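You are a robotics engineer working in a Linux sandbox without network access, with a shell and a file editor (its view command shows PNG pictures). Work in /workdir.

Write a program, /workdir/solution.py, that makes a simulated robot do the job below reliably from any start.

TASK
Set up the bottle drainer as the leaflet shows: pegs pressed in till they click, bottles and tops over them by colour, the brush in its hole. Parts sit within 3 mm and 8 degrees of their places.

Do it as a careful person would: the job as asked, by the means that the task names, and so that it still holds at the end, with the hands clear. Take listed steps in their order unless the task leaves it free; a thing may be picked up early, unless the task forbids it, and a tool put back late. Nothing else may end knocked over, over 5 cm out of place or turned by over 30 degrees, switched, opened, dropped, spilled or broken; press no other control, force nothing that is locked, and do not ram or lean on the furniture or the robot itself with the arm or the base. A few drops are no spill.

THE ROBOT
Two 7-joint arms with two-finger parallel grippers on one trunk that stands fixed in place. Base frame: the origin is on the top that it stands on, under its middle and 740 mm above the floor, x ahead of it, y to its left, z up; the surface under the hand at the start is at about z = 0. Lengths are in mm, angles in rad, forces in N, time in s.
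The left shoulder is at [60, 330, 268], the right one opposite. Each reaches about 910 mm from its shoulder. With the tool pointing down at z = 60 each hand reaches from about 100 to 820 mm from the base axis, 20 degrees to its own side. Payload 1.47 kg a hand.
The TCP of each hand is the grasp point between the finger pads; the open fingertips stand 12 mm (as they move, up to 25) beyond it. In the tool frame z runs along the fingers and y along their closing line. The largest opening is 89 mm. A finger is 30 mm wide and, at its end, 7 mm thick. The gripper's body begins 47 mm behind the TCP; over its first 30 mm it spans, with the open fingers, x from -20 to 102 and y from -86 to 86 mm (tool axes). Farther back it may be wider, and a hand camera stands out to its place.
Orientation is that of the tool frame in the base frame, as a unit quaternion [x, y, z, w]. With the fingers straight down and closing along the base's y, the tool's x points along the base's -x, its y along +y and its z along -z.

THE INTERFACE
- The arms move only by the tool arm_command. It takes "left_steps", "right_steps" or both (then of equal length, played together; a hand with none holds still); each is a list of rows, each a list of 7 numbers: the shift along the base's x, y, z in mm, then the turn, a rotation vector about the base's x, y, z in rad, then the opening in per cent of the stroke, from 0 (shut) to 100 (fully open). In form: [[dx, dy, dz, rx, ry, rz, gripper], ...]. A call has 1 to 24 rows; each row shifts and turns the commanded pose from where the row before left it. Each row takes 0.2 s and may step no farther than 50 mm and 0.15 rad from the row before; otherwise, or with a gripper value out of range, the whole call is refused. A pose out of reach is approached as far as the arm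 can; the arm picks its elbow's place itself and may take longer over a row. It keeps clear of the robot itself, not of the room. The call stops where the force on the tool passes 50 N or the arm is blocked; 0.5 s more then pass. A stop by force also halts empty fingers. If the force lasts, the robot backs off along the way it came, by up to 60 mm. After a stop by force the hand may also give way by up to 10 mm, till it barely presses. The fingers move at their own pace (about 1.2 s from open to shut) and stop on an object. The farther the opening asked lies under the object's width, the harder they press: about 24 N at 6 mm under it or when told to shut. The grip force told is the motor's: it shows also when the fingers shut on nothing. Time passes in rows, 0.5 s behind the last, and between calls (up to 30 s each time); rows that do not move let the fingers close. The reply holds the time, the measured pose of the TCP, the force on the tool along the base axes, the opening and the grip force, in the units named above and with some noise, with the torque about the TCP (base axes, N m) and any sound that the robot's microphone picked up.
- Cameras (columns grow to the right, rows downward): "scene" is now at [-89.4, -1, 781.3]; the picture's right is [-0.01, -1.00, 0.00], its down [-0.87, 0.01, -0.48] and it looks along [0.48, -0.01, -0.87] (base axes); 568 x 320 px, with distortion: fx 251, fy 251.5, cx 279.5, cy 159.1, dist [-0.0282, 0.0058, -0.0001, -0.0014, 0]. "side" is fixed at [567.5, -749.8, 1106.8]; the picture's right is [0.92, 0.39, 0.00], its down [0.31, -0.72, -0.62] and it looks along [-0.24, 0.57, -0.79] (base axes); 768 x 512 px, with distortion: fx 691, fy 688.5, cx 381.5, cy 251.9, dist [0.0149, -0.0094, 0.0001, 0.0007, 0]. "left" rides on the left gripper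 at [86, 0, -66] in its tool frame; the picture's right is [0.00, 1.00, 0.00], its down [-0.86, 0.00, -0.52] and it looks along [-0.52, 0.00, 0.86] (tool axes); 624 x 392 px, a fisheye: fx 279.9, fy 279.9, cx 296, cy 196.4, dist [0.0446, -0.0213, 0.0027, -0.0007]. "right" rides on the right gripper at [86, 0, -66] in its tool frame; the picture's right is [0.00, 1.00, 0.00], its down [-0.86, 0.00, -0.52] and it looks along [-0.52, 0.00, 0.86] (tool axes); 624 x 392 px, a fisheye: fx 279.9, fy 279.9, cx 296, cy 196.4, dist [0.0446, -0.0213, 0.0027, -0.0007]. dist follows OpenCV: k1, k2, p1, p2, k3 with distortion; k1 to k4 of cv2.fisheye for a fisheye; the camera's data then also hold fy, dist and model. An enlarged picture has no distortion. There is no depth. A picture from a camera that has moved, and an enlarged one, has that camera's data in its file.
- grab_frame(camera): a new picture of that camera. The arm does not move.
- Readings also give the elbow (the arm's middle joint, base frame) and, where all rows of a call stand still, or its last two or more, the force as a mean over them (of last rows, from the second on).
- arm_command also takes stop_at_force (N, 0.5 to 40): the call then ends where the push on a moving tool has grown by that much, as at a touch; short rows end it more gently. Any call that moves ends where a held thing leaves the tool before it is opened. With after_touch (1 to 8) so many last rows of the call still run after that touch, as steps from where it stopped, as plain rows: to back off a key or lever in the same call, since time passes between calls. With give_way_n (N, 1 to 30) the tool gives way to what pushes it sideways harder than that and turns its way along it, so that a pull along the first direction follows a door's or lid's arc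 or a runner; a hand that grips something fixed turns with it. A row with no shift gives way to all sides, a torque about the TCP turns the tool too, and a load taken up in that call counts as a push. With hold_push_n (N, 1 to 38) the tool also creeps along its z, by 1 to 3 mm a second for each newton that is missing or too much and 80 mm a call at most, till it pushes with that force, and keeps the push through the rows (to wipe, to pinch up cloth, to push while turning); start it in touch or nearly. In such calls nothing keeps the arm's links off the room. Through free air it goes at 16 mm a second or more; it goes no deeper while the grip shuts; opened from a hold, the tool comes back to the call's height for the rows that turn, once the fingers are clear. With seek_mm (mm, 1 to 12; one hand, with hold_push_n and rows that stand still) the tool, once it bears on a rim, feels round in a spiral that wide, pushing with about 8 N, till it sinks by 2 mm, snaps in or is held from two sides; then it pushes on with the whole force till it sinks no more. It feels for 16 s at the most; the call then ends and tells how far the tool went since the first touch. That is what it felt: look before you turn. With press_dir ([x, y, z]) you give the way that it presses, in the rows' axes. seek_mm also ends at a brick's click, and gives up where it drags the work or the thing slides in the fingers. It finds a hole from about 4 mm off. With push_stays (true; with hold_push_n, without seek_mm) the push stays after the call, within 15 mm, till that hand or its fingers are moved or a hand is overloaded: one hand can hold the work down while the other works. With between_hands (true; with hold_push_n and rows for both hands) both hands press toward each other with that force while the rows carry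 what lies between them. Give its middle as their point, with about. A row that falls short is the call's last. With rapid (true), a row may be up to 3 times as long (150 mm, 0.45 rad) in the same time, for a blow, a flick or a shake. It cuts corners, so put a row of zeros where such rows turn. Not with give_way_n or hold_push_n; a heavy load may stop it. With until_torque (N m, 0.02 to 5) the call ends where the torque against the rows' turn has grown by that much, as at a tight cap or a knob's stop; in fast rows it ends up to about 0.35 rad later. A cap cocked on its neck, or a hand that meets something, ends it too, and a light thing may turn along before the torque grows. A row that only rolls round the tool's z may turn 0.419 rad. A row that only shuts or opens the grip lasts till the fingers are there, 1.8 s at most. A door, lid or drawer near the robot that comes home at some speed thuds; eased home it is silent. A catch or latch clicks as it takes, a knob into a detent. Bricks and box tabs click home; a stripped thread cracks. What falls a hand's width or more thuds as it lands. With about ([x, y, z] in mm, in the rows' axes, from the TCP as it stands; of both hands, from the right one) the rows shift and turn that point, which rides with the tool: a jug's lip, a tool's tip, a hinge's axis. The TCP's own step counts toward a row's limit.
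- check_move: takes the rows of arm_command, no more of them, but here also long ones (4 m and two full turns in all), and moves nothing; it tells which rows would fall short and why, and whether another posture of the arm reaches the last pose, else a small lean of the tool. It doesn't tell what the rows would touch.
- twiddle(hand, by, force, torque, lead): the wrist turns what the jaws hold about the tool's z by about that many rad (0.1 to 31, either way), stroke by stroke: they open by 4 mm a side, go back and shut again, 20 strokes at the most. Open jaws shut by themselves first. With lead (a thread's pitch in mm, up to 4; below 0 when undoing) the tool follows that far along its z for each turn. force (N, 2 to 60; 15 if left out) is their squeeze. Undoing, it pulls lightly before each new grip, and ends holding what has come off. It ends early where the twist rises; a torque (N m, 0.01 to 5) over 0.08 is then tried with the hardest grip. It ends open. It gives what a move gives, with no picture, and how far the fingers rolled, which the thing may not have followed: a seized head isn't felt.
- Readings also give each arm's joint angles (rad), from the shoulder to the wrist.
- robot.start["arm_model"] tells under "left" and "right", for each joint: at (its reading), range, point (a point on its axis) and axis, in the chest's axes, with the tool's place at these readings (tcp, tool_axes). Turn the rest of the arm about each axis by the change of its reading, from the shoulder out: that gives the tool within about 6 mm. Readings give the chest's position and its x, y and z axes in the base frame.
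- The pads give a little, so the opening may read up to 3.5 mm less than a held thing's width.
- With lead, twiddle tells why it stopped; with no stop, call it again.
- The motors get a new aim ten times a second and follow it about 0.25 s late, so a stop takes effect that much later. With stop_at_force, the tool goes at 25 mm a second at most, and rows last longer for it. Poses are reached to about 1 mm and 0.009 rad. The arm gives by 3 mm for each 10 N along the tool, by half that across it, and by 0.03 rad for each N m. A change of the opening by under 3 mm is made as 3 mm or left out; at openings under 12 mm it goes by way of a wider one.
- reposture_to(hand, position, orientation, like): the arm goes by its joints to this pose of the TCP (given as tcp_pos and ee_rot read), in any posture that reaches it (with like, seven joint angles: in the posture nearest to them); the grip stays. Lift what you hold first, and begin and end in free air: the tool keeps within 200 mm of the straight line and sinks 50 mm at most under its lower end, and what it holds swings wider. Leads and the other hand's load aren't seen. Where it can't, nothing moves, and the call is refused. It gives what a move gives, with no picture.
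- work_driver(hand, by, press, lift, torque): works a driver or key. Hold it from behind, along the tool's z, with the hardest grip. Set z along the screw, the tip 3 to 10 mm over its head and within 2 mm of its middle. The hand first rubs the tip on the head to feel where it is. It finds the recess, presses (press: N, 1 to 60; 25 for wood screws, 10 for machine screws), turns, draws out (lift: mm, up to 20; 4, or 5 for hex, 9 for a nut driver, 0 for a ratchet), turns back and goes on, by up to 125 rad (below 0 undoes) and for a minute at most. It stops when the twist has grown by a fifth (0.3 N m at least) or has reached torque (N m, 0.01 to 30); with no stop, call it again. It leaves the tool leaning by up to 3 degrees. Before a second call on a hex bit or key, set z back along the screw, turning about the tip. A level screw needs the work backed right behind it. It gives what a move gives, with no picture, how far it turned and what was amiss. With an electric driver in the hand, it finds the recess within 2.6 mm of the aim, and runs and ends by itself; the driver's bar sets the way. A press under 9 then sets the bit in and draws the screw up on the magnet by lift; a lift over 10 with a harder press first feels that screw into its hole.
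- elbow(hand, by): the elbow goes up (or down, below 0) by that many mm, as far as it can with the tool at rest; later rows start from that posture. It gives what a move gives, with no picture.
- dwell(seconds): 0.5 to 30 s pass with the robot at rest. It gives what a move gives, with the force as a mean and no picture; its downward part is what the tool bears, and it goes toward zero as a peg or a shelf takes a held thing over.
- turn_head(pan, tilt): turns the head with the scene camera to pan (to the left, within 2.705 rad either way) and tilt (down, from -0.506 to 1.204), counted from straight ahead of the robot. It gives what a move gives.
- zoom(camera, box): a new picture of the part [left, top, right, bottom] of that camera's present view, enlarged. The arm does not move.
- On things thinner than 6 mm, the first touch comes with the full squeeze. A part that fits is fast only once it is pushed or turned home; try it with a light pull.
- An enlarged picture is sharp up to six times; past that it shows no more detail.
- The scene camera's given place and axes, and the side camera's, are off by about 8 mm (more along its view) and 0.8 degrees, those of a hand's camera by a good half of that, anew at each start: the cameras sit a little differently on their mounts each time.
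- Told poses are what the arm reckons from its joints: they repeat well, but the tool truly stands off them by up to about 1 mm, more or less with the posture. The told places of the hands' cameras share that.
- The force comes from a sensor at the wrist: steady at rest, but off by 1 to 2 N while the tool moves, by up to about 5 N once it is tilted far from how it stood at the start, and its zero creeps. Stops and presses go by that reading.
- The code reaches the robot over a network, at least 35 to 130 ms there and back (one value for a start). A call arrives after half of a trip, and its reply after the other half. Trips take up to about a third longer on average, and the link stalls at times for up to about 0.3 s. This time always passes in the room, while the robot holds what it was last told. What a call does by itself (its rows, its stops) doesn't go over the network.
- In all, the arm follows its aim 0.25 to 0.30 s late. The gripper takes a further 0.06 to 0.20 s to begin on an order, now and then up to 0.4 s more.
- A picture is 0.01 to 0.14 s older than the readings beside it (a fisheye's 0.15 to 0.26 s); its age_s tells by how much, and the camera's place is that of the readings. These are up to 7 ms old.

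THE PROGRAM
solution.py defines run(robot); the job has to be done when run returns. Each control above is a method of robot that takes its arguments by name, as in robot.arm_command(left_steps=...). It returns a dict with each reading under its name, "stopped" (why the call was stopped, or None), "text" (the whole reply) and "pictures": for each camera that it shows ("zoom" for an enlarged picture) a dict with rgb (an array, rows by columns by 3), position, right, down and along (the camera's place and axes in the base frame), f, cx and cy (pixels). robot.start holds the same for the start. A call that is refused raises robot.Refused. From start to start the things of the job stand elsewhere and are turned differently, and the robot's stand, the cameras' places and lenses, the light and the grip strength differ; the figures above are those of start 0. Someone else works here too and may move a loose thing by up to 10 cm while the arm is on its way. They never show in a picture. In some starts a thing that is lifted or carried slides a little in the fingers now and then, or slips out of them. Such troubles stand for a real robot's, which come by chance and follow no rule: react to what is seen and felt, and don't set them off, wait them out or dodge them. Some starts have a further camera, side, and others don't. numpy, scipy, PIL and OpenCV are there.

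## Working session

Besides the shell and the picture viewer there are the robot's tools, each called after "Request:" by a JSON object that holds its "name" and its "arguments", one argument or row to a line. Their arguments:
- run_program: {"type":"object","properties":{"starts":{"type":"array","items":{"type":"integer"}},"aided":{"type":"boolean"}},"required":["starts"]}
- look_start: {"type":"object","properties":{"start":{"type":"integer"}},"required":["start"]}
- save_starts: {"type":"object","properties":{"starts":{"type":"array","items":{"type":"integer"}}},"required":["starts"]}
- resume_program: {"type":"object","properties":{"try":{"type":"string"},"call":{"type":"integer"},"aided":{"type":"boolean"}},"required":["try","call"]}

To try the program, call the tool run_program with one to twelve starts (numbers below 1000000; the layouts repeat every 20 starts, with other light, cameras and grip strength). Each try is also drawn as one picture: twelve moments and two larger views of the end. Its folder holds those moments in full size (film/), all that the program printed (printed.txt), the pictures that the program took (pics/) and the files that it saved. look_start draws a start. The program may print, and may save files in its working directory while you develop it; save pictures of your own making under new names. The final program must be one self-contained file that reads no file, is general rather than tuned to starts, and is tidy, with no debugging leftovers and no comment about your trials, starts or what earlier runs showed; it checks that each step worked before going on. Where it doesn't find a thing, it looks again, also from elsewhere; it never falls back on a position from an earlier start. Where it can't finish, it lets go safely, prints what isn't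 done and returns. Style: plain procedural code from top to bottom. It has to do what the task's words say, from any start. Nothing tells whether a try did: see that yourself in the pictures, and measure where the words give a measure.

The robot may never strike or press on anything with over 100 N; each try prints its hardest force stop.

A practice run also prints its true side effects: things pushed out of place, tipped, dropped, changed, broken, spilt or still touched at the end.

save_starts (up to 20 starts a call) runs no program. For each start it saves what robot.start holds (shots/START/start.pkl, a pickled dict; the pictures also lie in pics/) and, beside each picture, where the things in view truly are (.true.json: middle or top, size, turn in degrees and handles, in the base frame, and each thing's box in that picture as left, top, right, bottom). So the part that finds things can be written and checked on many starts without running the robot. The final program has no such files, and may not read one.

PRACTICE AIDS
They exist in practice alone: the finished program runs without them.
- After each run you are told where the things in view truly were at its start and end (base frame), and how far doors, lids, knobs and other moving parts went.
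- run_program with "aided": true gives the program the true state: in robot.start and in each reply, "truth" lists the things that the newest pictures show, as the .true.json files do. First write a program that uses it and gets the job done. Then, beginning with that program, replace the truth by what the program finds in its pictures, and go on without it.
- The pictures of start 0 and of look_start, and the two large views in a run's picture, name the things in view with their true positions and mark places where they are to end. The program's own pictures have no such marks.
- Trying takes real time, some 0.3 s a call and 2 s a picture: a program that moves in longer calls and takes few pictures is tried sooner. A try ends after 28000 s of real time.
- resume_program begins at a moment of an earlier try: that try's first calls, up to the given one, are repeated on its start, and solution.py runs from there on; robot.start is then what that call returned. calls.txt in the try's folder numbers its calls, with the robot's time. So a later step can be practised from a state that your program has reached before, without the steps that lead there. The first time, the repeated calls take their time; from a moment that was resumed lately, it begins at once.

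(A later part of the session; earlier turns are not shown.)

```bash
cd /workdir && cat src/a_head.py src/b_camera.py src/c_motion.py
```

```text
"""Set up the bottle drainer: long pegs, short pegs, bottles, tops and the brush, in that order.

Lengths are in mm, angles in rad, forces in N.  Every thing is a dict with its kind, foot and axis.
A part is a solid of revolution: its foot is the middle of the end that belongs downward and its axis
runs from there to the other end.  A plate (base, tray, leaflet) has a level axis, its own x.
"""
import functools
import itertools

import cv2
import numpy as np
from scipy.optimize import least_squares
from scipy.spatial.transform import Rotation

UP = np.array([0.0, 0.0, 1.0])
HANDS = ("left", "right")
SIDE = {"left": 1, "right": -1}
STROKE = 89.0

# Plates in their own axes: the corners of the upper face, and holes as (x, y, z, radius).
# The base's x runs to the brush's end and its y from the FRONT row to the back row.
BASE_TOP, TRAY_FLOOR = 27.0, 4.0
CORNERS = {"base": [(-150, -75, 27), (150, -75, 27), (150, 75, 27), (-150, 75, 27)],
           "tray": [(-100, -140, 12), (100, -140, 12), (100, 140, 12), (-100, 140, 12)],
           "leaflet": [(-210, 0, 0), (210, 0, 0), (210, 137, 270), (-210, 137, 270)]}
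HOLES = {"base": [(x, y, 27, 5.2) for y in (36, -40) for x in (-110, -30, 50)] + [(120, 0, 27, 7.4)],
         "tray": [(x, y, 17, 5.5) for y in (10, -80) for x in (-55, 0, 55)] + [(0, 95, 26, 7.4)],
         "leaflet": []}
CORNERS = {kind: np.array(corners, float) for kind, corners in CORNERS.items()}
HOLES = {kind: np.array(holes, float).reshape(-1, 4) for kind, holes in HOLES.items()}

# The parts' profiles as (height over the foot, radius).
TENON = [(0, 0), (0, 3.8), (1.3, 5), (13.7, 5), (13.7, 6.9)]
PROFILES = {
    "long peg": TENON + [(92, 6.9), (94.7, 6.6), (97, 5), (98.5, 2.7), (99, 0)],
    "short peg": TENON + [(33, 6.9), (35.7, 6.6), (38, 5), (39.5, 2.7), (40, 0)],
    "bottle": [(0, 0), (0, 17.7), (13.6, 17.5), (26.4, 25.4), (100.7, 25.2), (104.4, 24), (106, 20.7), (106, 0)],
    "top": [(0, 0), (0, 21.7), (17, 21.9), (17, 15.5), (21, 15.8), (25, 15), (30.4, 12.5), (34.2, 8.1), (38, 5.7),
            (42, 5.2), (46.3, 5.7), (50, 4.2), (51.2, 0)],
    "brush": [(0, 0), (0, 6.8), (83, 6.8), (96, 4), (97, 15), (150, 15), (150, 0)]}
PROFILES = {kind: np.array(profile, float) for kind, profile in PROFILES.items()}
RING, BRISTLES = 17.5, 95.0                                 # where a top's ring ends and the brush's head begins
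SUNK = {"long peg": 14, "short peg": 14, "brush": 21}       # how much of a standing part its hole hides

# Colours as the logarithms of red over green and green over blue, counted from those of the base's wood.
HUES = [("green", -0.42, 0.0), ("green", -0.26, -0.03), ("pink", 0.12, -0.3), ("pink", 0.0, -0.36),
        ("pink", 0.05, -0.22), ("blue", -0.3, -0.46), ("blue", -0.45, -0.6), ("yellow", 0.05, 0.58),
        ("peg", 0.06, 0.08), ("peg", 0.12, 0.18), ("teat", -0.02, 0.18), ("", -0.21, -0.38), ("", -0.14, -0.24),
        ("", -0.07, -0.13), ("", 0.0, -0.02), ("", -0.85, -0.35), ("", 0.42, 0.2)]

# The leaflet's steps as (kind, colour, hole of the base, height of the part's foot over the table).
ROW_COLOURS = ("pink", "green", "blue")
SLOTS = ([("long peg", "peg", hole, 13.0) for hole in range(3)]
         + [("short peg", "peg", hole, 13.0) for hole in range(3, 6)]
         + [("bottle", colour, hole, BASE_TOP) for hole, colour in enumerate(ROW_COLOURS)]
         + [("top", colour, hole, BASE_TOP) for hole, colour in enumerate(ROW_COLOURS, 3)]
         + [("brush", "yellow", 6, 7.0)])
SEATS = {kind: level for kind, _, _, level in SLOTS}
SORTS = sorted(dict.fromkeys(slot[:2] for slot in SLOTS), key=lambda sort: -PROFILES[sort[0]][-1, 0])   # tall first

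# A hand camera's place and its right, down and along axes (columns), in the tool's frame.
MOUNT_PLACE = np.array([86.4, 0.0, -66.2])
MOUNT_AXES = np.array([[0, -0.856, -0.517], [1, 0, 0], [0, -0.517, 0.856]])

JOB = {}    # the robot, its newest readings and what has been found out about the scene
ARMS = {hand: {} for hand in HANDS}


class Trouble(Exception):
    """A step did not go as planned."""


# ---------------------------------------------------------------- geometry

def norm(v):
    return np.linalg.norm(v, axis=-1)


def unit(v):
    return v / np.maximum(norm(v), 1e-9)[..., None]


def turn(vector):
    return cv2.Rodrigues(np.asarray(vector, float))[0]


def turn_between(start, end):
    return Rotation.from_matrix(end @ start.T).as_rotvec()


def turn_onto(start, end):
    """The smallest turn that brings one unit vector onto another."""
    normal = np.cross(start, end)
    return turn(unit(normal) * np.arctan2(norm(normal), start @ end))


def heading(angle):
    return np.array([np.cos(angle), np.sin(angle), 0.0])


def azimuth(vector):
    return np.arctan2(vector[1], vector[0])


def tool_axes(yaw, tilt=0.0):
    """The tool pointing down with its camera on the side of yaw, and the fingers tipped that way by tilt."""
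    return turn([0, 0, yaw]) @ turn([0, -tilt, 0]) @ np.diag([1.0, -1.0, -1.0])


def box_corners(middle, half):
    return np.asarray(middle, float) + np.array(list(itertools.product((-1, 1), repeat=3))) * half


def level_grid(middle, half, step, z):
    offsets = np.arange(-half, half + step / 2, step)
    x, y = np.meshgrid(middle[0] + offsets, middle[1] + offsets)
    return np.stack([x, y, np.full_like(x, z)], -1)


# ---------------------------------------------------------------- shapes

def plate_axes(plate):
    return np.column_stack([plate["axis"], np.cross(UP, plate["axis"]), UP])


def on_plate(plate, local):
    return plate["foot"] + np.asarray(local, float)[..., :3] @ plate_axes(plate).T


def over_plate(plate, points):
    local = (points - plate["foot"]) @ plate_axes(plate)
    return np.all(abs(local[..., :2]) < CORNERS[plate["kind"]][2, :2], axis=-1)


def floor_height(points):
    """The height of what a thing at these places rests on."""
    height = np.zeros(np.shape(points)[:-1])
    for kind, level in (("tray", TRAY_FLOOR), ("base", BASE_TOP)):
        if kind in JOB:
            height = np.where(over_plate(JOB[kind], points), level, height)
    return height


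def length(kind):
    return PROFILES[kind][-1, 0] if kind in PROFILES else 0.0


def radius_at(kind, height):
    return np.interp(height, *PROFILES[kind].T, left=-1, right=-1)


def middle_of(thing):
    return thing["foot"] + thing["axis"] * length(thing["kind"]) / 2


def stands(part):
    return part["axis"][2] > 0.8


def beads(part, step=6.0):
    """Points along a part's axis, and its radius at each."""
    heights = np.linspace(1.5, length(part["kind"]) - 1.5, int(length(part["kind"]) / step) + 2)
    return part["foot"] + heights[:, None] * part["axis"], radius_at(part["kind"], heights)


def lowest(part):
    centres, radii = beads(part, 2)
    return min(centres[:, 2] - radii * norm(part["axis"][:2])) - 1.5 * abs(part["axis"][2])


def bounds(part, margin):
    """Corners of boxes that hold a part."""
    centres, radii = beads(part, 30)
    return np.vstack([box_corners(centre, radius + margin) for centre, radius in zip(centres, radii)])


def carried(thing, shift, axes):
    """A thing that is given in a frame, told in the axes in which that frame is given."""
    return dict(thing, foot=shift + axes @ thing["foot"], axis=axes @ thing["axis"])


def seen_from(thing, shift, axes):
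    return carried(thing, -axes.T @ shift, axes.T)


def seated(slot):
    """The part of a slot as it is to sit on the base."""
    kind, colour, hole, level = SLOTS[slot]
    return dict(kind=kind, colour=colour, foot=on_plate(JOB["base"], [*HOLES["base"][hole, :2], level]), axis=UP)


def loose_parts(sort):
    return [part for part in JOB["loose"] if (part["kind"], part["colour"]) == sort]


def forget(part):
    JOB["loose"] = [known for known in JOB["loose"] if known is not part]


def parts_about():
    """All parts that are known to be on the table, a tray or the base."""
    return JOB["loose"] + [seated(slot) for slot in JOB["filled"]]


def fingertip(width):
    """How far the fingertips stand beyond the TCP."""
    return 25.2 - 13 * ((width - 18) / 71) ** 2


def gripper_boxes(width):
    """Boxes (low and high corner, in the tool's frame): six for the fingers, then the rest of the hand."""
    tip, inner = fingertip(width), width / 2
    half = np.array([[(-15, inner, tip - 15), (15, inner + 7, tip)],
                     [(-9, inner + 7, tip - 15), (9, inner + 13, tip - 9)],
                     [(-15, inner, tip - 40), (15, inner + 13, tip - 15)],
                     [(-12, inner, -47), (12, inner + 30, tip - 36)],
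                     [(-12, inner, -85), (12, 56 + 0.38 * width, tip - 55)]])
    body = [[(-24, -52, -80), (24, 52, -47)], [(-39, -52, -160), (39, 52, -80)], [(-59, -17, -125), (-33, 17, -78)],
            [(73, -17, -102), (112, 17, -61)], [(37, -17, -132), (92, 17, -85)], [(-44, -44, -330), (44, 44, -160)]]
    return np.concatenate([np.sort(np.stack([half, half * [1, -1, 1]], 1).reshape(-1, 2, 3), axis=1), body])


def gripper_gap(points, width):
    """How far points, given in the tool's frame, lie from the gripper."""
    low, high = gripper_boxes(width).transpose(1, 0, 2)
    return norm(np.maximum(np.maximum(low - points[..., None, :], points[..., None, :] - high), 0)).min(-1)


# ---------------------------------------------------------------- pictures

def project(pic, points):
    local = (np.asarray(points, float) - pic["position"]) @ pic["axes"]
    x, y, z = local[..., 0], local[..., 1], local[..., 2]
    k = pic.get("dist")
    if pic.get("model") == "fisheye":
        radius = np.hypot(x, y) + 1e-9
        t = np.arctan2(radius, z)
        scale = t * (1 + k[0] * t ** 2 + k[1] * t ** 4 + k[2] * t ** 6 + k[3] * t ** 8) / radius
    else:
        scale = 1 / np.maximum(z, 1.0)
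        if k is not None:
            r2 = np.minimum((x * x + y * y) * scale ** 2, 4.0)
            scale = scale * (1 + k[0] * r2 + k[1] * r2 ** 2)
    return np.stack([pic["f"] * x * scale + pic["cx"], pic.get("fy", pic["f"]) * y * scale + pic["cy"]], -1)


def rays(pic, pixels):
    """The lines of sight of an enlarged picture's pixels."""
    flat = (np.asarray(pixels, float) - [pic["cx"], pic["cy"]]) / pic["f"]
    return np.concatenate([flat, np.ones_like(flat[..., :1])], -1) @ pic["axes"].T


def at_height(pic, pixels, z):
    sight = rays(pic, pixels)
    return pic["position"] + sight * ((z - pic["position"][2]) / np.minimum(sight[..., 2:], -1e-3))


def in_view(pic, points, margin=2):
    pixels = project(pic, points)
    size = np.array(pic["rgb"].shape[1::-1])
    return np.all((pixels >= margin) & (pixels < size - 1 - margin), axis=-1)


def sample(pic, image, points):
    """What an image that belongs to a picture shows at a two-dimensional array of places."""
    pixels = project(pic, points).astype(np.float32)
    return cv2.remap(image, pixels[..., 0], pixels[..., 1], cv2.INTER_LINEAR, borderMode=cv2.BORDER_REPLICATE)


def mounted(pic, fix):
    """The picture with its hand camera's place corrected by a shift and a small turn on the mount."""
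    tcp, axes = pic["tool"]
    return dict(pic, position=tcp + axes @ (MOUNT_PLACE + fix[:3]), axes=axes @ turn(fix[3:6]) @ MOUNT_AXES)


def prepared(camera, raw):
    pic = dict(raw, camera=camera, position=np.array(raw["position"], float),
               axes=np.column_stack([raw["right"], raw["down"], raw["along"]]))
    if camera in HANDS:
        pic["tool"] = tool_pose(camera)[0], Rotation.from_matrix(pic["axes"] @ MOUNT_AXES.T).as_matrix()
        pic = mounted(dict(pic, width=opening(camera), held=ARMS[camera]["held"]), ARMS[camera]["fix"])
    return pic


def whole_view(camera):
    """A camera's present geometry; a hand camera's follows from the pose of its tool."""
    if camera in HANDS:
        return mounted(dict(JOB["lenses"][camera], tool=tool_pose(camera)), ARMS[camera]["fix"])
    return JOB["lenses"][camera]


def photo(camera, points, pad=4):
    """An enlarged picture that holds the given points as far as the camera sees them."""
    if camera in HANDS:
        come_to_rest(camera)
    view = whole_view(camera)
    size = np.array(view["rgb"].shape[1::-1])
    pixels = project(view, np.reshape(points, (-1, 3)))
    low = np.clip(pixels.min(0) - pad, 0, size - 50)
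    high = np.clip(pixels.max(0) + pad, low + 40, size)
    reply = order("zoom", camera=camera, box=[int(v) for v in (*low, *high)])
    return prepared(camera, reply["pictures"]["zoom"])


# ---------------------------------------------------------------- the arms

def other(hand):
    return HANDS[hand == "left"]


def tool_pose(hand):
    reading = JOB["reading"]
    return np.array(reading[hand + "_tcp_pos"], float), Rotation.from_quat(reading[hand + "_ee_rot"]).as_matrix()


def joints(hand):
    return np.array(JOB["reading"][hand + "_joint angles"], float)


def opening(hand):
    return float(JOB["reading"][hand + "_width"])


def force(hand):
    return np.array(JOB["reading"][hand + "_force"], float)


def load(hand):
    """The force on a tool beyond what it bore in free air."""
    return force(hand) - ARMS[hand]["zero"]


def forward(hand, q):
    """The tool's pose and each joint's place and axis at the joint angles q."""
    model = ARMS[hand]["model"]
    spin, shift = np.eye(3), JOB["chest"]
    places, axes = [], []
    for point, axis, angle in zip(model["point"], unit(model["axis"]), q - model["at"]):
        places.append(spin @ point + shift)
        axes.append(spin @ axis)
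        step = turn(axis * angle)
        shift = shift + spin @ (point - step @ point)
        spin = spin @ step
    return spin @ model["tcp"] + shift, spin @ model["tool_axes"].T, np.array(places), np.array(axes)


def inverse(hand, tcp, axes, q):
    """Joint angles near q that put the tool at a pose, or None."""
    low, high = ARMS[hand]["model"]["range"].T
    for _ in range(40):
        at, now, places, hinges = forward(hand, q)
        error = np.r_[tcp - at, 200 * turn_between(now, axes)]
        if norm(error) < 0.5:
            return q
        jacobian = np.c_[np.cross(hinges, at - places), 200 * hinges].T
        for _ in range(2):
            step = jacobian.T @ np.linalg.solve(jacobian @ jacobian.T + 50 * np.eye(6), error)
            jacobian = jacobian * ((q + step > low + 0.1) & (q + step < high - 0.1) | (abs(step) > 0.5))
        q = np.clip(q + step * min(1, 0.4 / (abs(step).max() + 1e-9)), low + 0.1, high - 0.1)
    return None


def shoulder(hand):
    return ARMS[hand]["model"]["point"][0] + JOB["chest"]


def bearing(hand, point):
    """The direction in which a point lies from an arm's shoulder."""
    return azimuth(point - shoulder(hand))


def posture(hand, tcp, axes, swing=0.0):
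    """Joint angles for a pose with the elbow up, and swung out of the arm's plane by about swing."""
    q = np.array([-SIDE[hand] * bearing(hand, tcp - 200 * axes[:, 2]) - swing, -0.3, swing, 2.2, 0, 1.2, 0])
    _, now, _, hinges = forward(hand, q)
    q[6] = np.arctan2(np.cross(now[:, 0], axes[:, 0]) @ hinges[6], now[:, 0] @ axes[:, 0])
    return inverse(hand, tcp, axes, q)


def order(tool, **arguments):
    """Use one of the robot's controls."""
    try:
        return getattr(JOB["robot"], tool)(**arguments)
    except JOB["robot"].Refused as refusal:
        raise Trouble(f"{tool} was refused: {refusal}") from None


def take_reply(hand, reply):
    """Keep a reply's readings and sounds, and notice when a held part has left the fingers."""
    JOB["reading"], held = reply, ARMS[hand]["held"]
    JOB["clicked"] |= "snap" in str(reply.get("heard"))
    if held and opening(hand) < held["width"] - 5:
        ARMS[hand]["held"] = None
        JOB["hints"].insert(0, tool_pose(hand)[0])
        raise Trouble(f"the {held['kind']} slipped out of the fingers")


def command(hand, rows, **options):
    """Play rows on one arm; tell whether all were played."""
    for first in range(0, len(rows), 24):
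        chunk = np.array(rows[first:first + 24], float)
        reply = order("arm_command", **{hand + "_steps": chunk.tolist()}, **options)
        ARMS[hand].update(grip=chunk[-1, 6], still=not (chunk[-2:, :6].any() or reply["stopped"]))
        take_reply(hand, reply)
        if reply["stopped"]:
            take_reply(hand, order("dwell", seconds=0.5))
            return False
    return True


def step_by(hand, shift, twist=np.zeros(3)):
    return command(hand, [[*shift, *twist, ARMS[hand]["grip"]]])


def rest_rows(hand, count):
    return [[0] * 6 + [ARMS[hand]["grip"]]] * count


def come_to_rest(hand):
    if not ARMS[hand]["still"]:
        command(hand, rest_rows(hand, 2))


def rows_through(hand, poses, step, spin=0.14):
    """Rows from where the tool is through a list of poses; a pose that is repeated makes a pause."""
    tcp, axes = tool_pose(hand)
    rows = []
    for goal, goal_axes in poses:
        shift, twist = goal - tcp, turn_between(axes, goal_axes)
        count = int(np.ceil(max(norm(shift) / step, norm(twist) / spin, 1e-6)))
        rows += [[*(shift / count), *(twist / count), ARMS[hand]["grip"]]] * count
        tcp, axes = goal, goal_axes
    return rows


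def move(hand, tcp, axes=None, step=25.0, **options):
    """Go straight to a pose; tell whether the tool got near it unhindered."""
    axes = tool_pose(hand)[1] if axes is None else axes
    return command(hand, rows_through(hand, [(tcp, axes)], step), **options) and norm(tool_pose(hand)[0] - tcp) < 15


def set_opening(hand, width):
    grip = float(np.clip(100 * width / STROKE, 0, 100))
    if grip != ARMS[hand]["grip"]:
        command(hand, [[0] * 6 + [grip]])


def verdict(hand, poses):
    """What the robot says about reaching these poses one after the other."""
    rows = np.array(rows_through(hand, poses, np.inf, np.inf), float).tolist()
    return order("check_move", **{hand + "_steps": rows})["text"]


def in_reach(hand, poses):
    return "would fall short" not in verdict(hand, poses)


def reposture(hand, tcp, axes, q):
    ARMS[hand]["still"] = False
    take_reply(hand, order("reposture_to", hand=hand, position=tcp.tolist(), like=q.tolist(),
                           orientation=Rotation.from_matrix(axes).as_quat().tolist()))


def wake(robot):
    start = robot.start
    JOB.clear()
    JOB.update(robot=robot, reading=start, chest=np.array(start["chest position"], float), loose=[], filled=[],
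               hints=[], refuted=[], barred=[], wood={}, clicked=False)
    for hand, arm in ARMS.items():
        arm.clear()
        arm.update(model={key: np.array(value, float) for key, value in start["arm_model"][hand].items()},
                   grip=100.0, still=True, zero=force(hand), fix=np.zeros(6), held=None, parked=False)
    JOB["lenses"] = {camera: prepared(camera, start["pictures"][camera]) for camera in HANDS + ("scene",)}
```

```bash
cd /workdir && cat src/h_hands.py
```

```text
# ---------------------------------------------------------------- taking and setting down

def clear_above(hover, axes, points):
    """The place at or over hover at which the tool's points are well above all things near them."""
    return hover + max(depth_in(height_map(12, fixtures=False), points, hover, axes) + 12, 0) * UP


def come_over(hand, tcp, axes, hover, q):
    """Bring an empty hand, wide open so that its camera sees between the fingers, over a pose."""
    set_opening(hand, STROKE)
    if not arrive(hand, clear_above(hover, axes, gripper_points(STROKE)), axes, q, tcp):
        raise Trouble(f"the {hand} hand does not get over that place")


def trim(hand, tcp, axes, point):
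    """Take out the arm's slack, so that a point of the tool is right where it is at a pose."""
    for _ in range(5):
        now, now_axes = tool_pose(hand)
        error, lean = tcp + axes @ point - now - now_axes @ point, turn_between(now_axes, axes)
        if norm(error[:2]) < 0.35 and abs(error[2]) < 1.5 and norm(lean) < 0.008:
            break
        step_by(hand, 0.9 * error - 0.7 * np.cross(lean, axes @ point), 0.7 * lean)


def descend(hand, tcp, axes, point=np.zeros(3)):
    """Go to over a pose and gently down to it; tell whether nothing was in the way."""
    move(hand, np.array([*tcp[:2], tool_pose(hand)[0][2]]), axes)
    ARMS[hand]["zero"] = force(hand)
    if not move(hand, tcp + 16 * UP, axes, step=20, stop_at_force=4):
        return False
    trim(hand, tcp + 16 * UP, axes, point)
    move(hand, np.array([*tool_pose(hand)[0][:2], tcp[2]]), step=2, stop_at_force=4)
    return tool_pose(hand)[0][2] < tcp[2] + 2.2


def ease(hand):
    """Give way to what pushes the tool till it barely presses."""
    for _ in range(8):
        push = norm(load(hand))
        if push < 1.8:
            break
        step_by(hand, 0.5 * load(hand) * min(1, 8 / push))


def rise(hand):
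    tcp, axes = tool_pose(hand)
    points = load_points(hand) if ARMS[hand]["held"] else gripper_points(STROKE)
    top = clear_above(hover_over(points, tcp, axes, HOVER), axes, points)
    if top[2] > tcp[2] + 24:
        move(hand, tcp + 24 * UP, step=8)
    move(hand, top)


def feel_down(hand, tcp, axes, limit):
    """Step down to a little under a pose, giving way to side forces; give the height over it at the end.

    It ends at a click, where the push passes limit(height over the pose), or before the fingers touch down.
    """
    JOB["clicked"] = False
    lowest_tcp = max(floor_height(tcp) + 0.8 - (finger_corners(opening(hand)) @ axes[2]).min(), tcp[2] - 7)
    for _ in range(60):
        (now, now_axes), push = tool_pose(hand), load(hand)
        if JOB["clicked"] or push[2] > limit(now[2] - tcp[2]) or now[2] < lowest_tcp + 0.7:
            break
        if not step_by(hand, [*(0.5 * push[:2] * (norm(push[:2]) > 0.8)), -1.5], 0.7 * turn_between(now_axes, axes)):
            break
    return tool_pose(hand)[0][2] - tcp[2]


def close_look(part, hand, tcp, axes, hover, q):
    """Come over a part, looking at it from two places; give it as it is seen, or None if it has moved."""
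    pics = []
    set_opening(hand, STROKE)
    for aside in sorted((70 * axes[:, 1], -70 * axes[:, 1]), key=lambda way: norm(hover + way - tool_pose(hand)[0])):
        place = clear_above(off_walls(gripper_points(STROKE), hover + aside, axes), axes, gripper_points(STROKE))
        if not pics and inverse(hand, place, axes, q) is not None and arrive(hand, place, axes, q):
            pics.append(photo(hand, bounds(part, 40)))
    come_over(hand, tcp, axes, hover, q)
    pics.append(photo(hand, bounds(part, 40)))
    forget(part)
    pics[:-1] = [pic for pic in pics[:-1] if unhidden(pic, beads(part)[0], part).mean() > 0.6]
    seen = fit_part(pics, part, 0.3)
    if seen["score"] < 0.5:
        JOB["hints"].insert(0, middle_of(part))
        JOB["refuted"].append(middle_of(part))
        JOB["barred"].append((hand, tcp, axes, 12))
        raise Trouble(f"the {part['kind']} is not where it was")
    if "tray" in JOB and over_plate(JOB["tray"], middle_of(seen)) and not stands(seen):
        JOB["tray"] = settle(pics, JOB["tray"], PLATE_FREEDOM / 4, 4)
    if max(norm(seen["foot"] - part["foot"]), norm(middle_of(seen) - middle_of(part))) > 3:
        JOB["loose"].append(seen)
        return None
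    return seen


def grip(hand, part, tcp, axes, planned):
    """Go down to a pose and shut the fingers on a part."""
    set_opening(hand, planned["open"])
    JOB["fumbles"] += 1
    if not descend(hand, tcp, axes):
        JOB["barred"].append((hand, tcp, axes, 4 if tool_pose(hand)[0][2] < tcp[2] + 20 else 50))
        raise Trouble(f"the fingers met something on their way to the {part['kind']}")
    ease(hand)
    set_opening(hand, 0)
    if not -4.5 < opening(hand) - planned["span"] < 2.5:
        set_opening(hand, planned["open"])
        raise Trouble(f"the fingers did not shut on the {part['kind']}")
    JOB["fumbles"], held = 0, seen_from(part, *tool_pose(hand))
    axis = unit(held["axis"] * ([0, 1, 0] if end_on(held) else [1, 0, 1]))
    ARMS[hand]["held"] = dict(planned, foot=middle_of(held) * [1, 0, 1] - axis * length(part["kind"]) / 2, axis=axis,
                              colour=part["colour"], width=opening(hand), lifted=True, home=part, pick=(tcp, axes),
                              planned=planned)


def take(part, plan):
    """Pick a part up as planned; tell whether it was near enough to the plan's place for that."""
    hand, (tcp, axes, *_) = plan["hand"], plan["pick"]
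    seen = close_look(part, hand, *plan["pick"])
    if seen:
        spin = turn([0, 0, 0 if stands(part) else azimuth(seen["axis"]) - azimuth(part["axis"])])
        JOB["hints"].insert(0, middle_of(seen))
        grip(hand, seen, middle_of(seen) + spin @ (tcp - middle_of(part)), spin @ axes, plan["held"])
        JOB["hints"].pop(0)
        rise(hand)
    return bool(seen)


def push_out(part):
    """Push a lying part out of a tight spot with the shut fingertips; tell whether there is a way to."""
    shoved = "tray" in JOB and norm(JOB["tray"]["foot"] - JOB.setdefault("tray_was", JOB["tray"]["foot"])) > 25
    plan = None if shoved or stands(part) else push_plan(part)
    if not plan:
        return False
    shift, hand, tcp, axes, *_ = plan
    seen = close_look(part, *plan[1:])
    if seen:
        JOB["hints"].insert(0, middle_of(seen) + shift)
        JOB["barred"].append((hand, tcp, axes, 12))
        JOB["fumbles"] = 0
        set_opening(hand, 0)
        if descend(hand, tcp + (middle_of(seen) - middle_of(part)) * [1, 1, 0], axes):
            move(hand, tool_pose(hand)[0] + shift, step=2, stop_at_force=3)
        ease(hand)
        rise(hand)
    return True


def follow_held(hand):
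    """Look how the held part sits, as it may have slid or swung in the fingers."""
    pic = photo(hand, bounds(carried(ARMS[hand]["held"], *tool_pose(hand)), 12))
    tcp, axes = pic["tool"]
    part = carried(ARMS[hand]["held"], tcp, axes)
    lever = middle_of(part) - (tcp + 12 * axes[:, 2])
    freedom = np.array([[*(0.7 * axes[:, 0]), 0, 0, 0], [*(0.3 * axes[:, 1]), 0, 0, 0], [*(2 * axes[:, 2]), 0, 0, 0],
                        [0, 0, 5, 0, 0, 0], 0.02 * np.r_[np.cross(axes[:, 1], lever), axes[:, 1]]])
    seen = settle([pic], part, freedom)
    if seen["score"] > 0.5:
        ARMS[hand]["held"] = seen_from(seen, tcp, axes)


def carry_over(hand, goal):
    """Bring the held part over a goal, turned so that the hand has room there."""
    held, maps = ARMS[hand]["held"], height_maps()
    for _ in range(5):
        place = easiest(hand, placings(held, goal), maps, gripper_points(round(held["open"])), HOVER)
        if not place:
            break
        _, tcp, axes, hover, q = place
        points = load_points(hand)
        if arrive(hand, clear_above(hover_over(points, hover, axes, HOVER), axes, points), axes, q, tcp):
            return
    raise Trouble(f"the {held['kind']} cannot be carried there")


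def lower(hand, goal, press=False):
    """Lower the held part onto or into a goal and ease the push; give the height that it stays short of it."""
    foot, entry = ARMS[hand]["held"]["foot"], SUNK.get(goal["kind"], 0) * stands(goal)
    tcp, axes = line_up(ARMS[hand]["held"], goal, tool_pose(hand)[1])
    JOB["clicked"] = False
    if descend(hand, tcp + (entry + 4) * UP, axes, foot) and norm(load(hand)) < 1.5:
        trim(hand, tcp + (tool_pose(hand)[0] - tcp) * UP, axes, foot)
        if entry:
            feel_down(hand, tcp, axes, lambda short: 32 if press and short < 12 else 7)
        else:
            move(hand, tool_pose(hand)[0] - 13 * UP, step=1.2, stop_at_force=2.5)
    short = tool_pose(hand)[0][2] - tcp[2]
    ease(hand)
    return short


def release(hand):
    """Open the fingers a little; give the part where it was left."""
    held, ARMS[hand]["held"] = ARMS[hand]["held"], None
    part = carried({key: held[key] for key in ("kind", "colour", "foot", "axis")}, *tool_pose(hand))
    set_opening(hand, held["open"])
    return part


def withdraw(hand):
    rise(hand)
    set_opening(hand, STROKE)


def true_up(hand, goal):
    """Release a bottle or top at its goal, look where it stands between the fingers, and shift it if it is off.

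    One that has gone along with a finger may hang on it, and is wiped off downward first.
    """
    planned = ARMS[hand]["held"]["planned"]
    release(hand)
    for _ in range(3):
        seen = settle([photo(hand, bounds(goal, 25))], goal, np.diag([4, 4, 0.1, 0.01, 0.01, 0]))
        off = norm((middle_of(seen) - middle_of(goal))[:2])
        if seen["score"] < 0.5 or off < 1:
            break
        if off > 3.5:
            move(hand, tool_pose(hand)[0] - 10 * UP, step=2, stop_at_force=3)
        grip(hand, seen, *line_up(planned, seen, tool_pose(hand)[1]), planned)
        move(hand, tool_pose(hand)[0] + 4 * UP, step=4)
        lower(hand, goal)
        release(hand)


def put_down(hand, goal):
    """Put the held part down at a free place."""
    carry_over(hand, goal)
    follow_held(hand)
    lower(hand, goal)
    part = dict(release(hand), score=1.0)
    if stands(part):
        part.update(foot=np.array([*part["foot"][:2], lowest(part)]), axis=UP)
    JOB["loose"].append(part)
    withdraw(hand)
```

```bash
cd /workdir && cat src/i_job.py
```

```text
# ---------------------------------------------------------------- the leaflet's steps

def name_of(slot):
    kind, colour, hole, _ = SLOTS[slot]
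    return f"{kind} in hole {hole + 1}" if colour == "peg" else f"{colour} {kind}"


def check_base(hand):
    """A picture that shows the base where it was; or None, if it has been moved and found again."""
    known = JOB["base"]
    pic = photo(hand, on_plate(known, CORNERS["base"]))
    if follow_plate(pic, "base", 0.45):
        shift = norm(on_plate(JOB["base"], CORNERS["base"]) - on_plate(known, CORNERS["base"])).max()
        if JOB["base"]["score"] > 0.65:
            return pic if shift < 8 else None
        JOB["base"] = known
        if shift < 3:
            return pic
    for yaw in bearing(hand, JOB["base"]["foot"]) + np.array([0, 1.5, -1.5]):
        if look_from(hand, JOB["base"]["foot"] + 340 * UP + 60 * heading(yaw), yaw) and follow_plate(
                photo(hand, box_corners(JOB["base"]["foot"], [230, 230, 0])), "base", 0.55):
            return None
    raise Trouble("the base is not to be seen")


def press_home(slot):
    """Press with shut fingertips on a peg that stands in its hole; tell whether it is home."""
    foot, maps = seated(slot)["foot"], height_maps()
    dome = foot + (length(SLOTS[slot][0]) - 7) * UP
    for tilts in ((0,), (0.22, -0.22), (0.35, -0.35)):
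        ways = [tool_axes(yaw, tilt) for yaw in YAWS for tilt in tilts]
        plan = touch_plan([(dome - (7 + fingertip(0)) * axes[:, 2], axes) for axes in ways], maps)
        if plan:
            break
    else:
        raise Trouble("no hand gets at the peg from above")
    hand, tcp, axes, _, _ = plan
    come_over(*plan)
    if not check_base(hand):
        return False
    tcp = tcp + seated(slot)["foot"] - foot
    set_opening(hand, 0)
    if not descend(hand, tcp + 14 * UP, axes):
        raise Trouble("the fingertips met something over the peg")
    short, push = feel_down(hand, tcp, axes, lambda short: 40), load(hand)[2]
    ease(hand)
    rise(hand)
    if short < -3 and push < 5:
        JOB["started"] = False
        JOB["hints"].insert(0, tcp)
        raise Trouble("the peg does not stand in its hole")
    return JOB["clicked"] or short < 1.2


def in_place(part, slot):
    off = middle_of(part) - middle_of(seated(slot))
    return norm(off[:2]) < 2.2 and abs(off[2]) < 4 and part["axis"][2] > np.cos(0.1)


def misplaced(slots):
    """Those of some slots whose parts are not seen at their places; a part seen beside its place is loose again."""
    places = [seated(slot)["foot"] for slot in slots] + [JOB["base"]["foot"]]
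    pics = two_views(np.mean(places, axis=0), lambda hand: azimuth(JOB["base"]["axis"]) - np.pi / 2,
                     np.vstack([on_plate(JOB["base"], CORNERS["base"])] + [bounds(seated(slot), 5) for slot in slots]))
    if not pics or not follow_plate(pics[0], "base", 0.5):
        JOB["hints"].append(JOB["base"]["foot"])
        return list(slots)
    JOB["base"], wrong = settle(pics, JOB["base"], PLATE_FREEDOM), []
    for slot in slots:
        seen = settle(pics, seated(slot), np.diag([5, 5, 2, 0.03, 0.03, 0]))
        if seen["score"] < 0.5:
            JOB["hints"].append(seated(slot)["foot"])
        elif in_place(seen, slot):
            continue
        else:
            JOB["loose"].append(seen)
        wrong.append(slot)
    return wrong


def install(hand, slot):
    """Bring the held part to its place on the base; tell whether it is done with."""
    kind, press = SLOTS[slot][0], SLOTS[slot][1] == "peg"
    misses = [np.zeros(3)] * 2 + [1.4 * heading(angle) for angle in np.array([0, 3, 1, 4, 2, 5]) * np.pi / 3]
    for miss in misses:
        carry_over(hand, seated(slot))
        pic = check_base(hand)
        if not pic:
            continue
        follow_held(hand)
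        goal = seated(slot)
        hole = hole_centre(pic, goal["foot"]) if kind in SUNK else None
        if hole is not None and norm((hole - goal["foot"])[:2]) < 2:
            goal["foot"][:2] = hole[:2]
        short = lower(hand, dict(goal, foot=goal["foot"] + miss), press)
        if press and (JOB["clicked"] or short < 9.7):
            JOB["started"] = True
            release(hand)
            withdraw(hand)
            return JOB["clicked"]
        if not press and short < 12:
            JOB["hints"].insert(0, goal["foot"])
            if kind in SUNK:
                release(hand)
            else:
                true_up(hand, goal)
            withdraw(hand)
            JOB["hints"].pop(0)
            return not misplaced([slot])
        if short > SUNK.get(kind, 0) + 3:
            JOB["barred"].append((hand, tool_pose(hand)[0] - short * UP, tool_pose(hand)[1], 30))
        rise(hand)
    raise Trouble(f"the {kind} does not go into its place")


def candidates(slot):
    """The loose parts that fit a slot, after a search if there is cause for one."""
    sort = SLOTS[slot][:2]
    if JOB["hints"] or not loose_parts(sort):
        search()
    if JOB["refuted"] and not loose_parts(sort):
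        JOB.update(hints=JOB["refuted"], refuted=[])
        search()
    return loose_parts(sort)


def advance(slot, parts):
    """Make one attempt at a slot with one of some parts, or a step toward it; tell whether the slot is now filled."""
    for part in parts:
        if in_place(part, slot):
            forget(part)
            JOB["started"] = part["colour"] == "peg"
            return not JOB["started"]
    if JOB["fumbles"] > 1 and any(push_out(part) for part in parts):
        return False
    for planner in (direct_plan, relay_plan):
        plans = [(part, planner(part, slot, height_maps(part))) for part in parts]
        plans = [(plan["cost"] + 5 * (not stands(part)), part, plan) for part, plan in plans if plan]
        if plans:
            _, part, plan = min(plans, key=lambda option: option[0])
            if not take(part, plan):
                return False
            if "station" not in plan:
                return install(plan["hand"], slot)
            put_down(plan["hand"], plan["station"])
            return False
    if any(push_out(part) for part in parts):
        return False
    for part in parts:
        forget(part)
        JOB.update(barred=[], hints=JOB["hints"] + [middle_of(part)], refuted=JOB["refuted"] + [middle_of(part)])
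    raise Trouble(f"there is no way to take the {SLOTS[slot][0]}")


def put_back(hand):
    """Put a held part back where it was taken, else at another clear place, else right under the hand."""
    held = ARMS[hand]["held"]
    JOB["barred"].append((hand, *held["pick"], 6))
    for goal in [held["home"], *itertools.islice(stations(held["home"]), 0, 40, 5)]:
        if ARMS[hand]["held"]:
            attempt(put_down, hand, goal)
    if ARMS[hand]["held"]:
        move(hand, tool_pose(hand)[0] * [1, 1, 0], step=5, stop_at_force=3)
        JOB["hints"].insert(0, middle_of(release(hand)))
        withdraw(hand)


def attempt(action, *arguments):
    """Do something that may fail without harm to what follows."""
    try:
        action(*arguments)
    except Trouble as trouble:
        print("While clearing up:", trouble)


def recover():
    """After trouble: get the hands up and empty."""
    for hand, arm in ARMS.items():
        if not arm["parked"]:
            attempt(rise, hand)
        if arm["held"]:
            attempt(put_back, hand)


def fill(slot):
    """Do one step of the leaflet; tell whether it worked."""
    JOB.update(barred=[], started=False, fumbles=0)
    for _ in range(20):
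        try:
            if not (JOB["started"] or candidates(slot)):
                print(f"{name_of(slot)}: the part is nowhere to be seen")
                break
            if press_home(slot) if JOB["started"] else advance(slot, loose_parts(SLOTS[slot][:2])):
                JOB["filled"].append(slot)
                return True
        except Trouble as trouble:
            print(f"{name_of(slot)}: {trouble}")
            recover()
    return False


def set_up():
    """Do the leaflet's steps in their order, and those again whose parts a last look finds out of place."""
    for _ in range(3):
        if not all(fill(slot) for slot in range(len(SLOTS)) if slot not in JOB["filled"]):
            return
        wrong = misplaced([slot for slot in JOB["filled"] if SLOTS[slot][1] != "peg"])
        JOB["filled"] = [slot for slot in JOB["filled"] if slot not in wrong]
        if not wrong:
            return


def run(robot):
    wake(robot)
    try:
        survey()
        set_up()
    except Trouble as trouble:
        print("Stopped:", trouble)
    recover()
    for hand in HANDS:
        attempt(park, hand)
    undone = [name_of(slot) for slot in range(len(SLOTS)) if slot not in JOB["filled"]]
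    print("Not done: " + ", ".join(undone) if undone else "The drainer is set up.")
```

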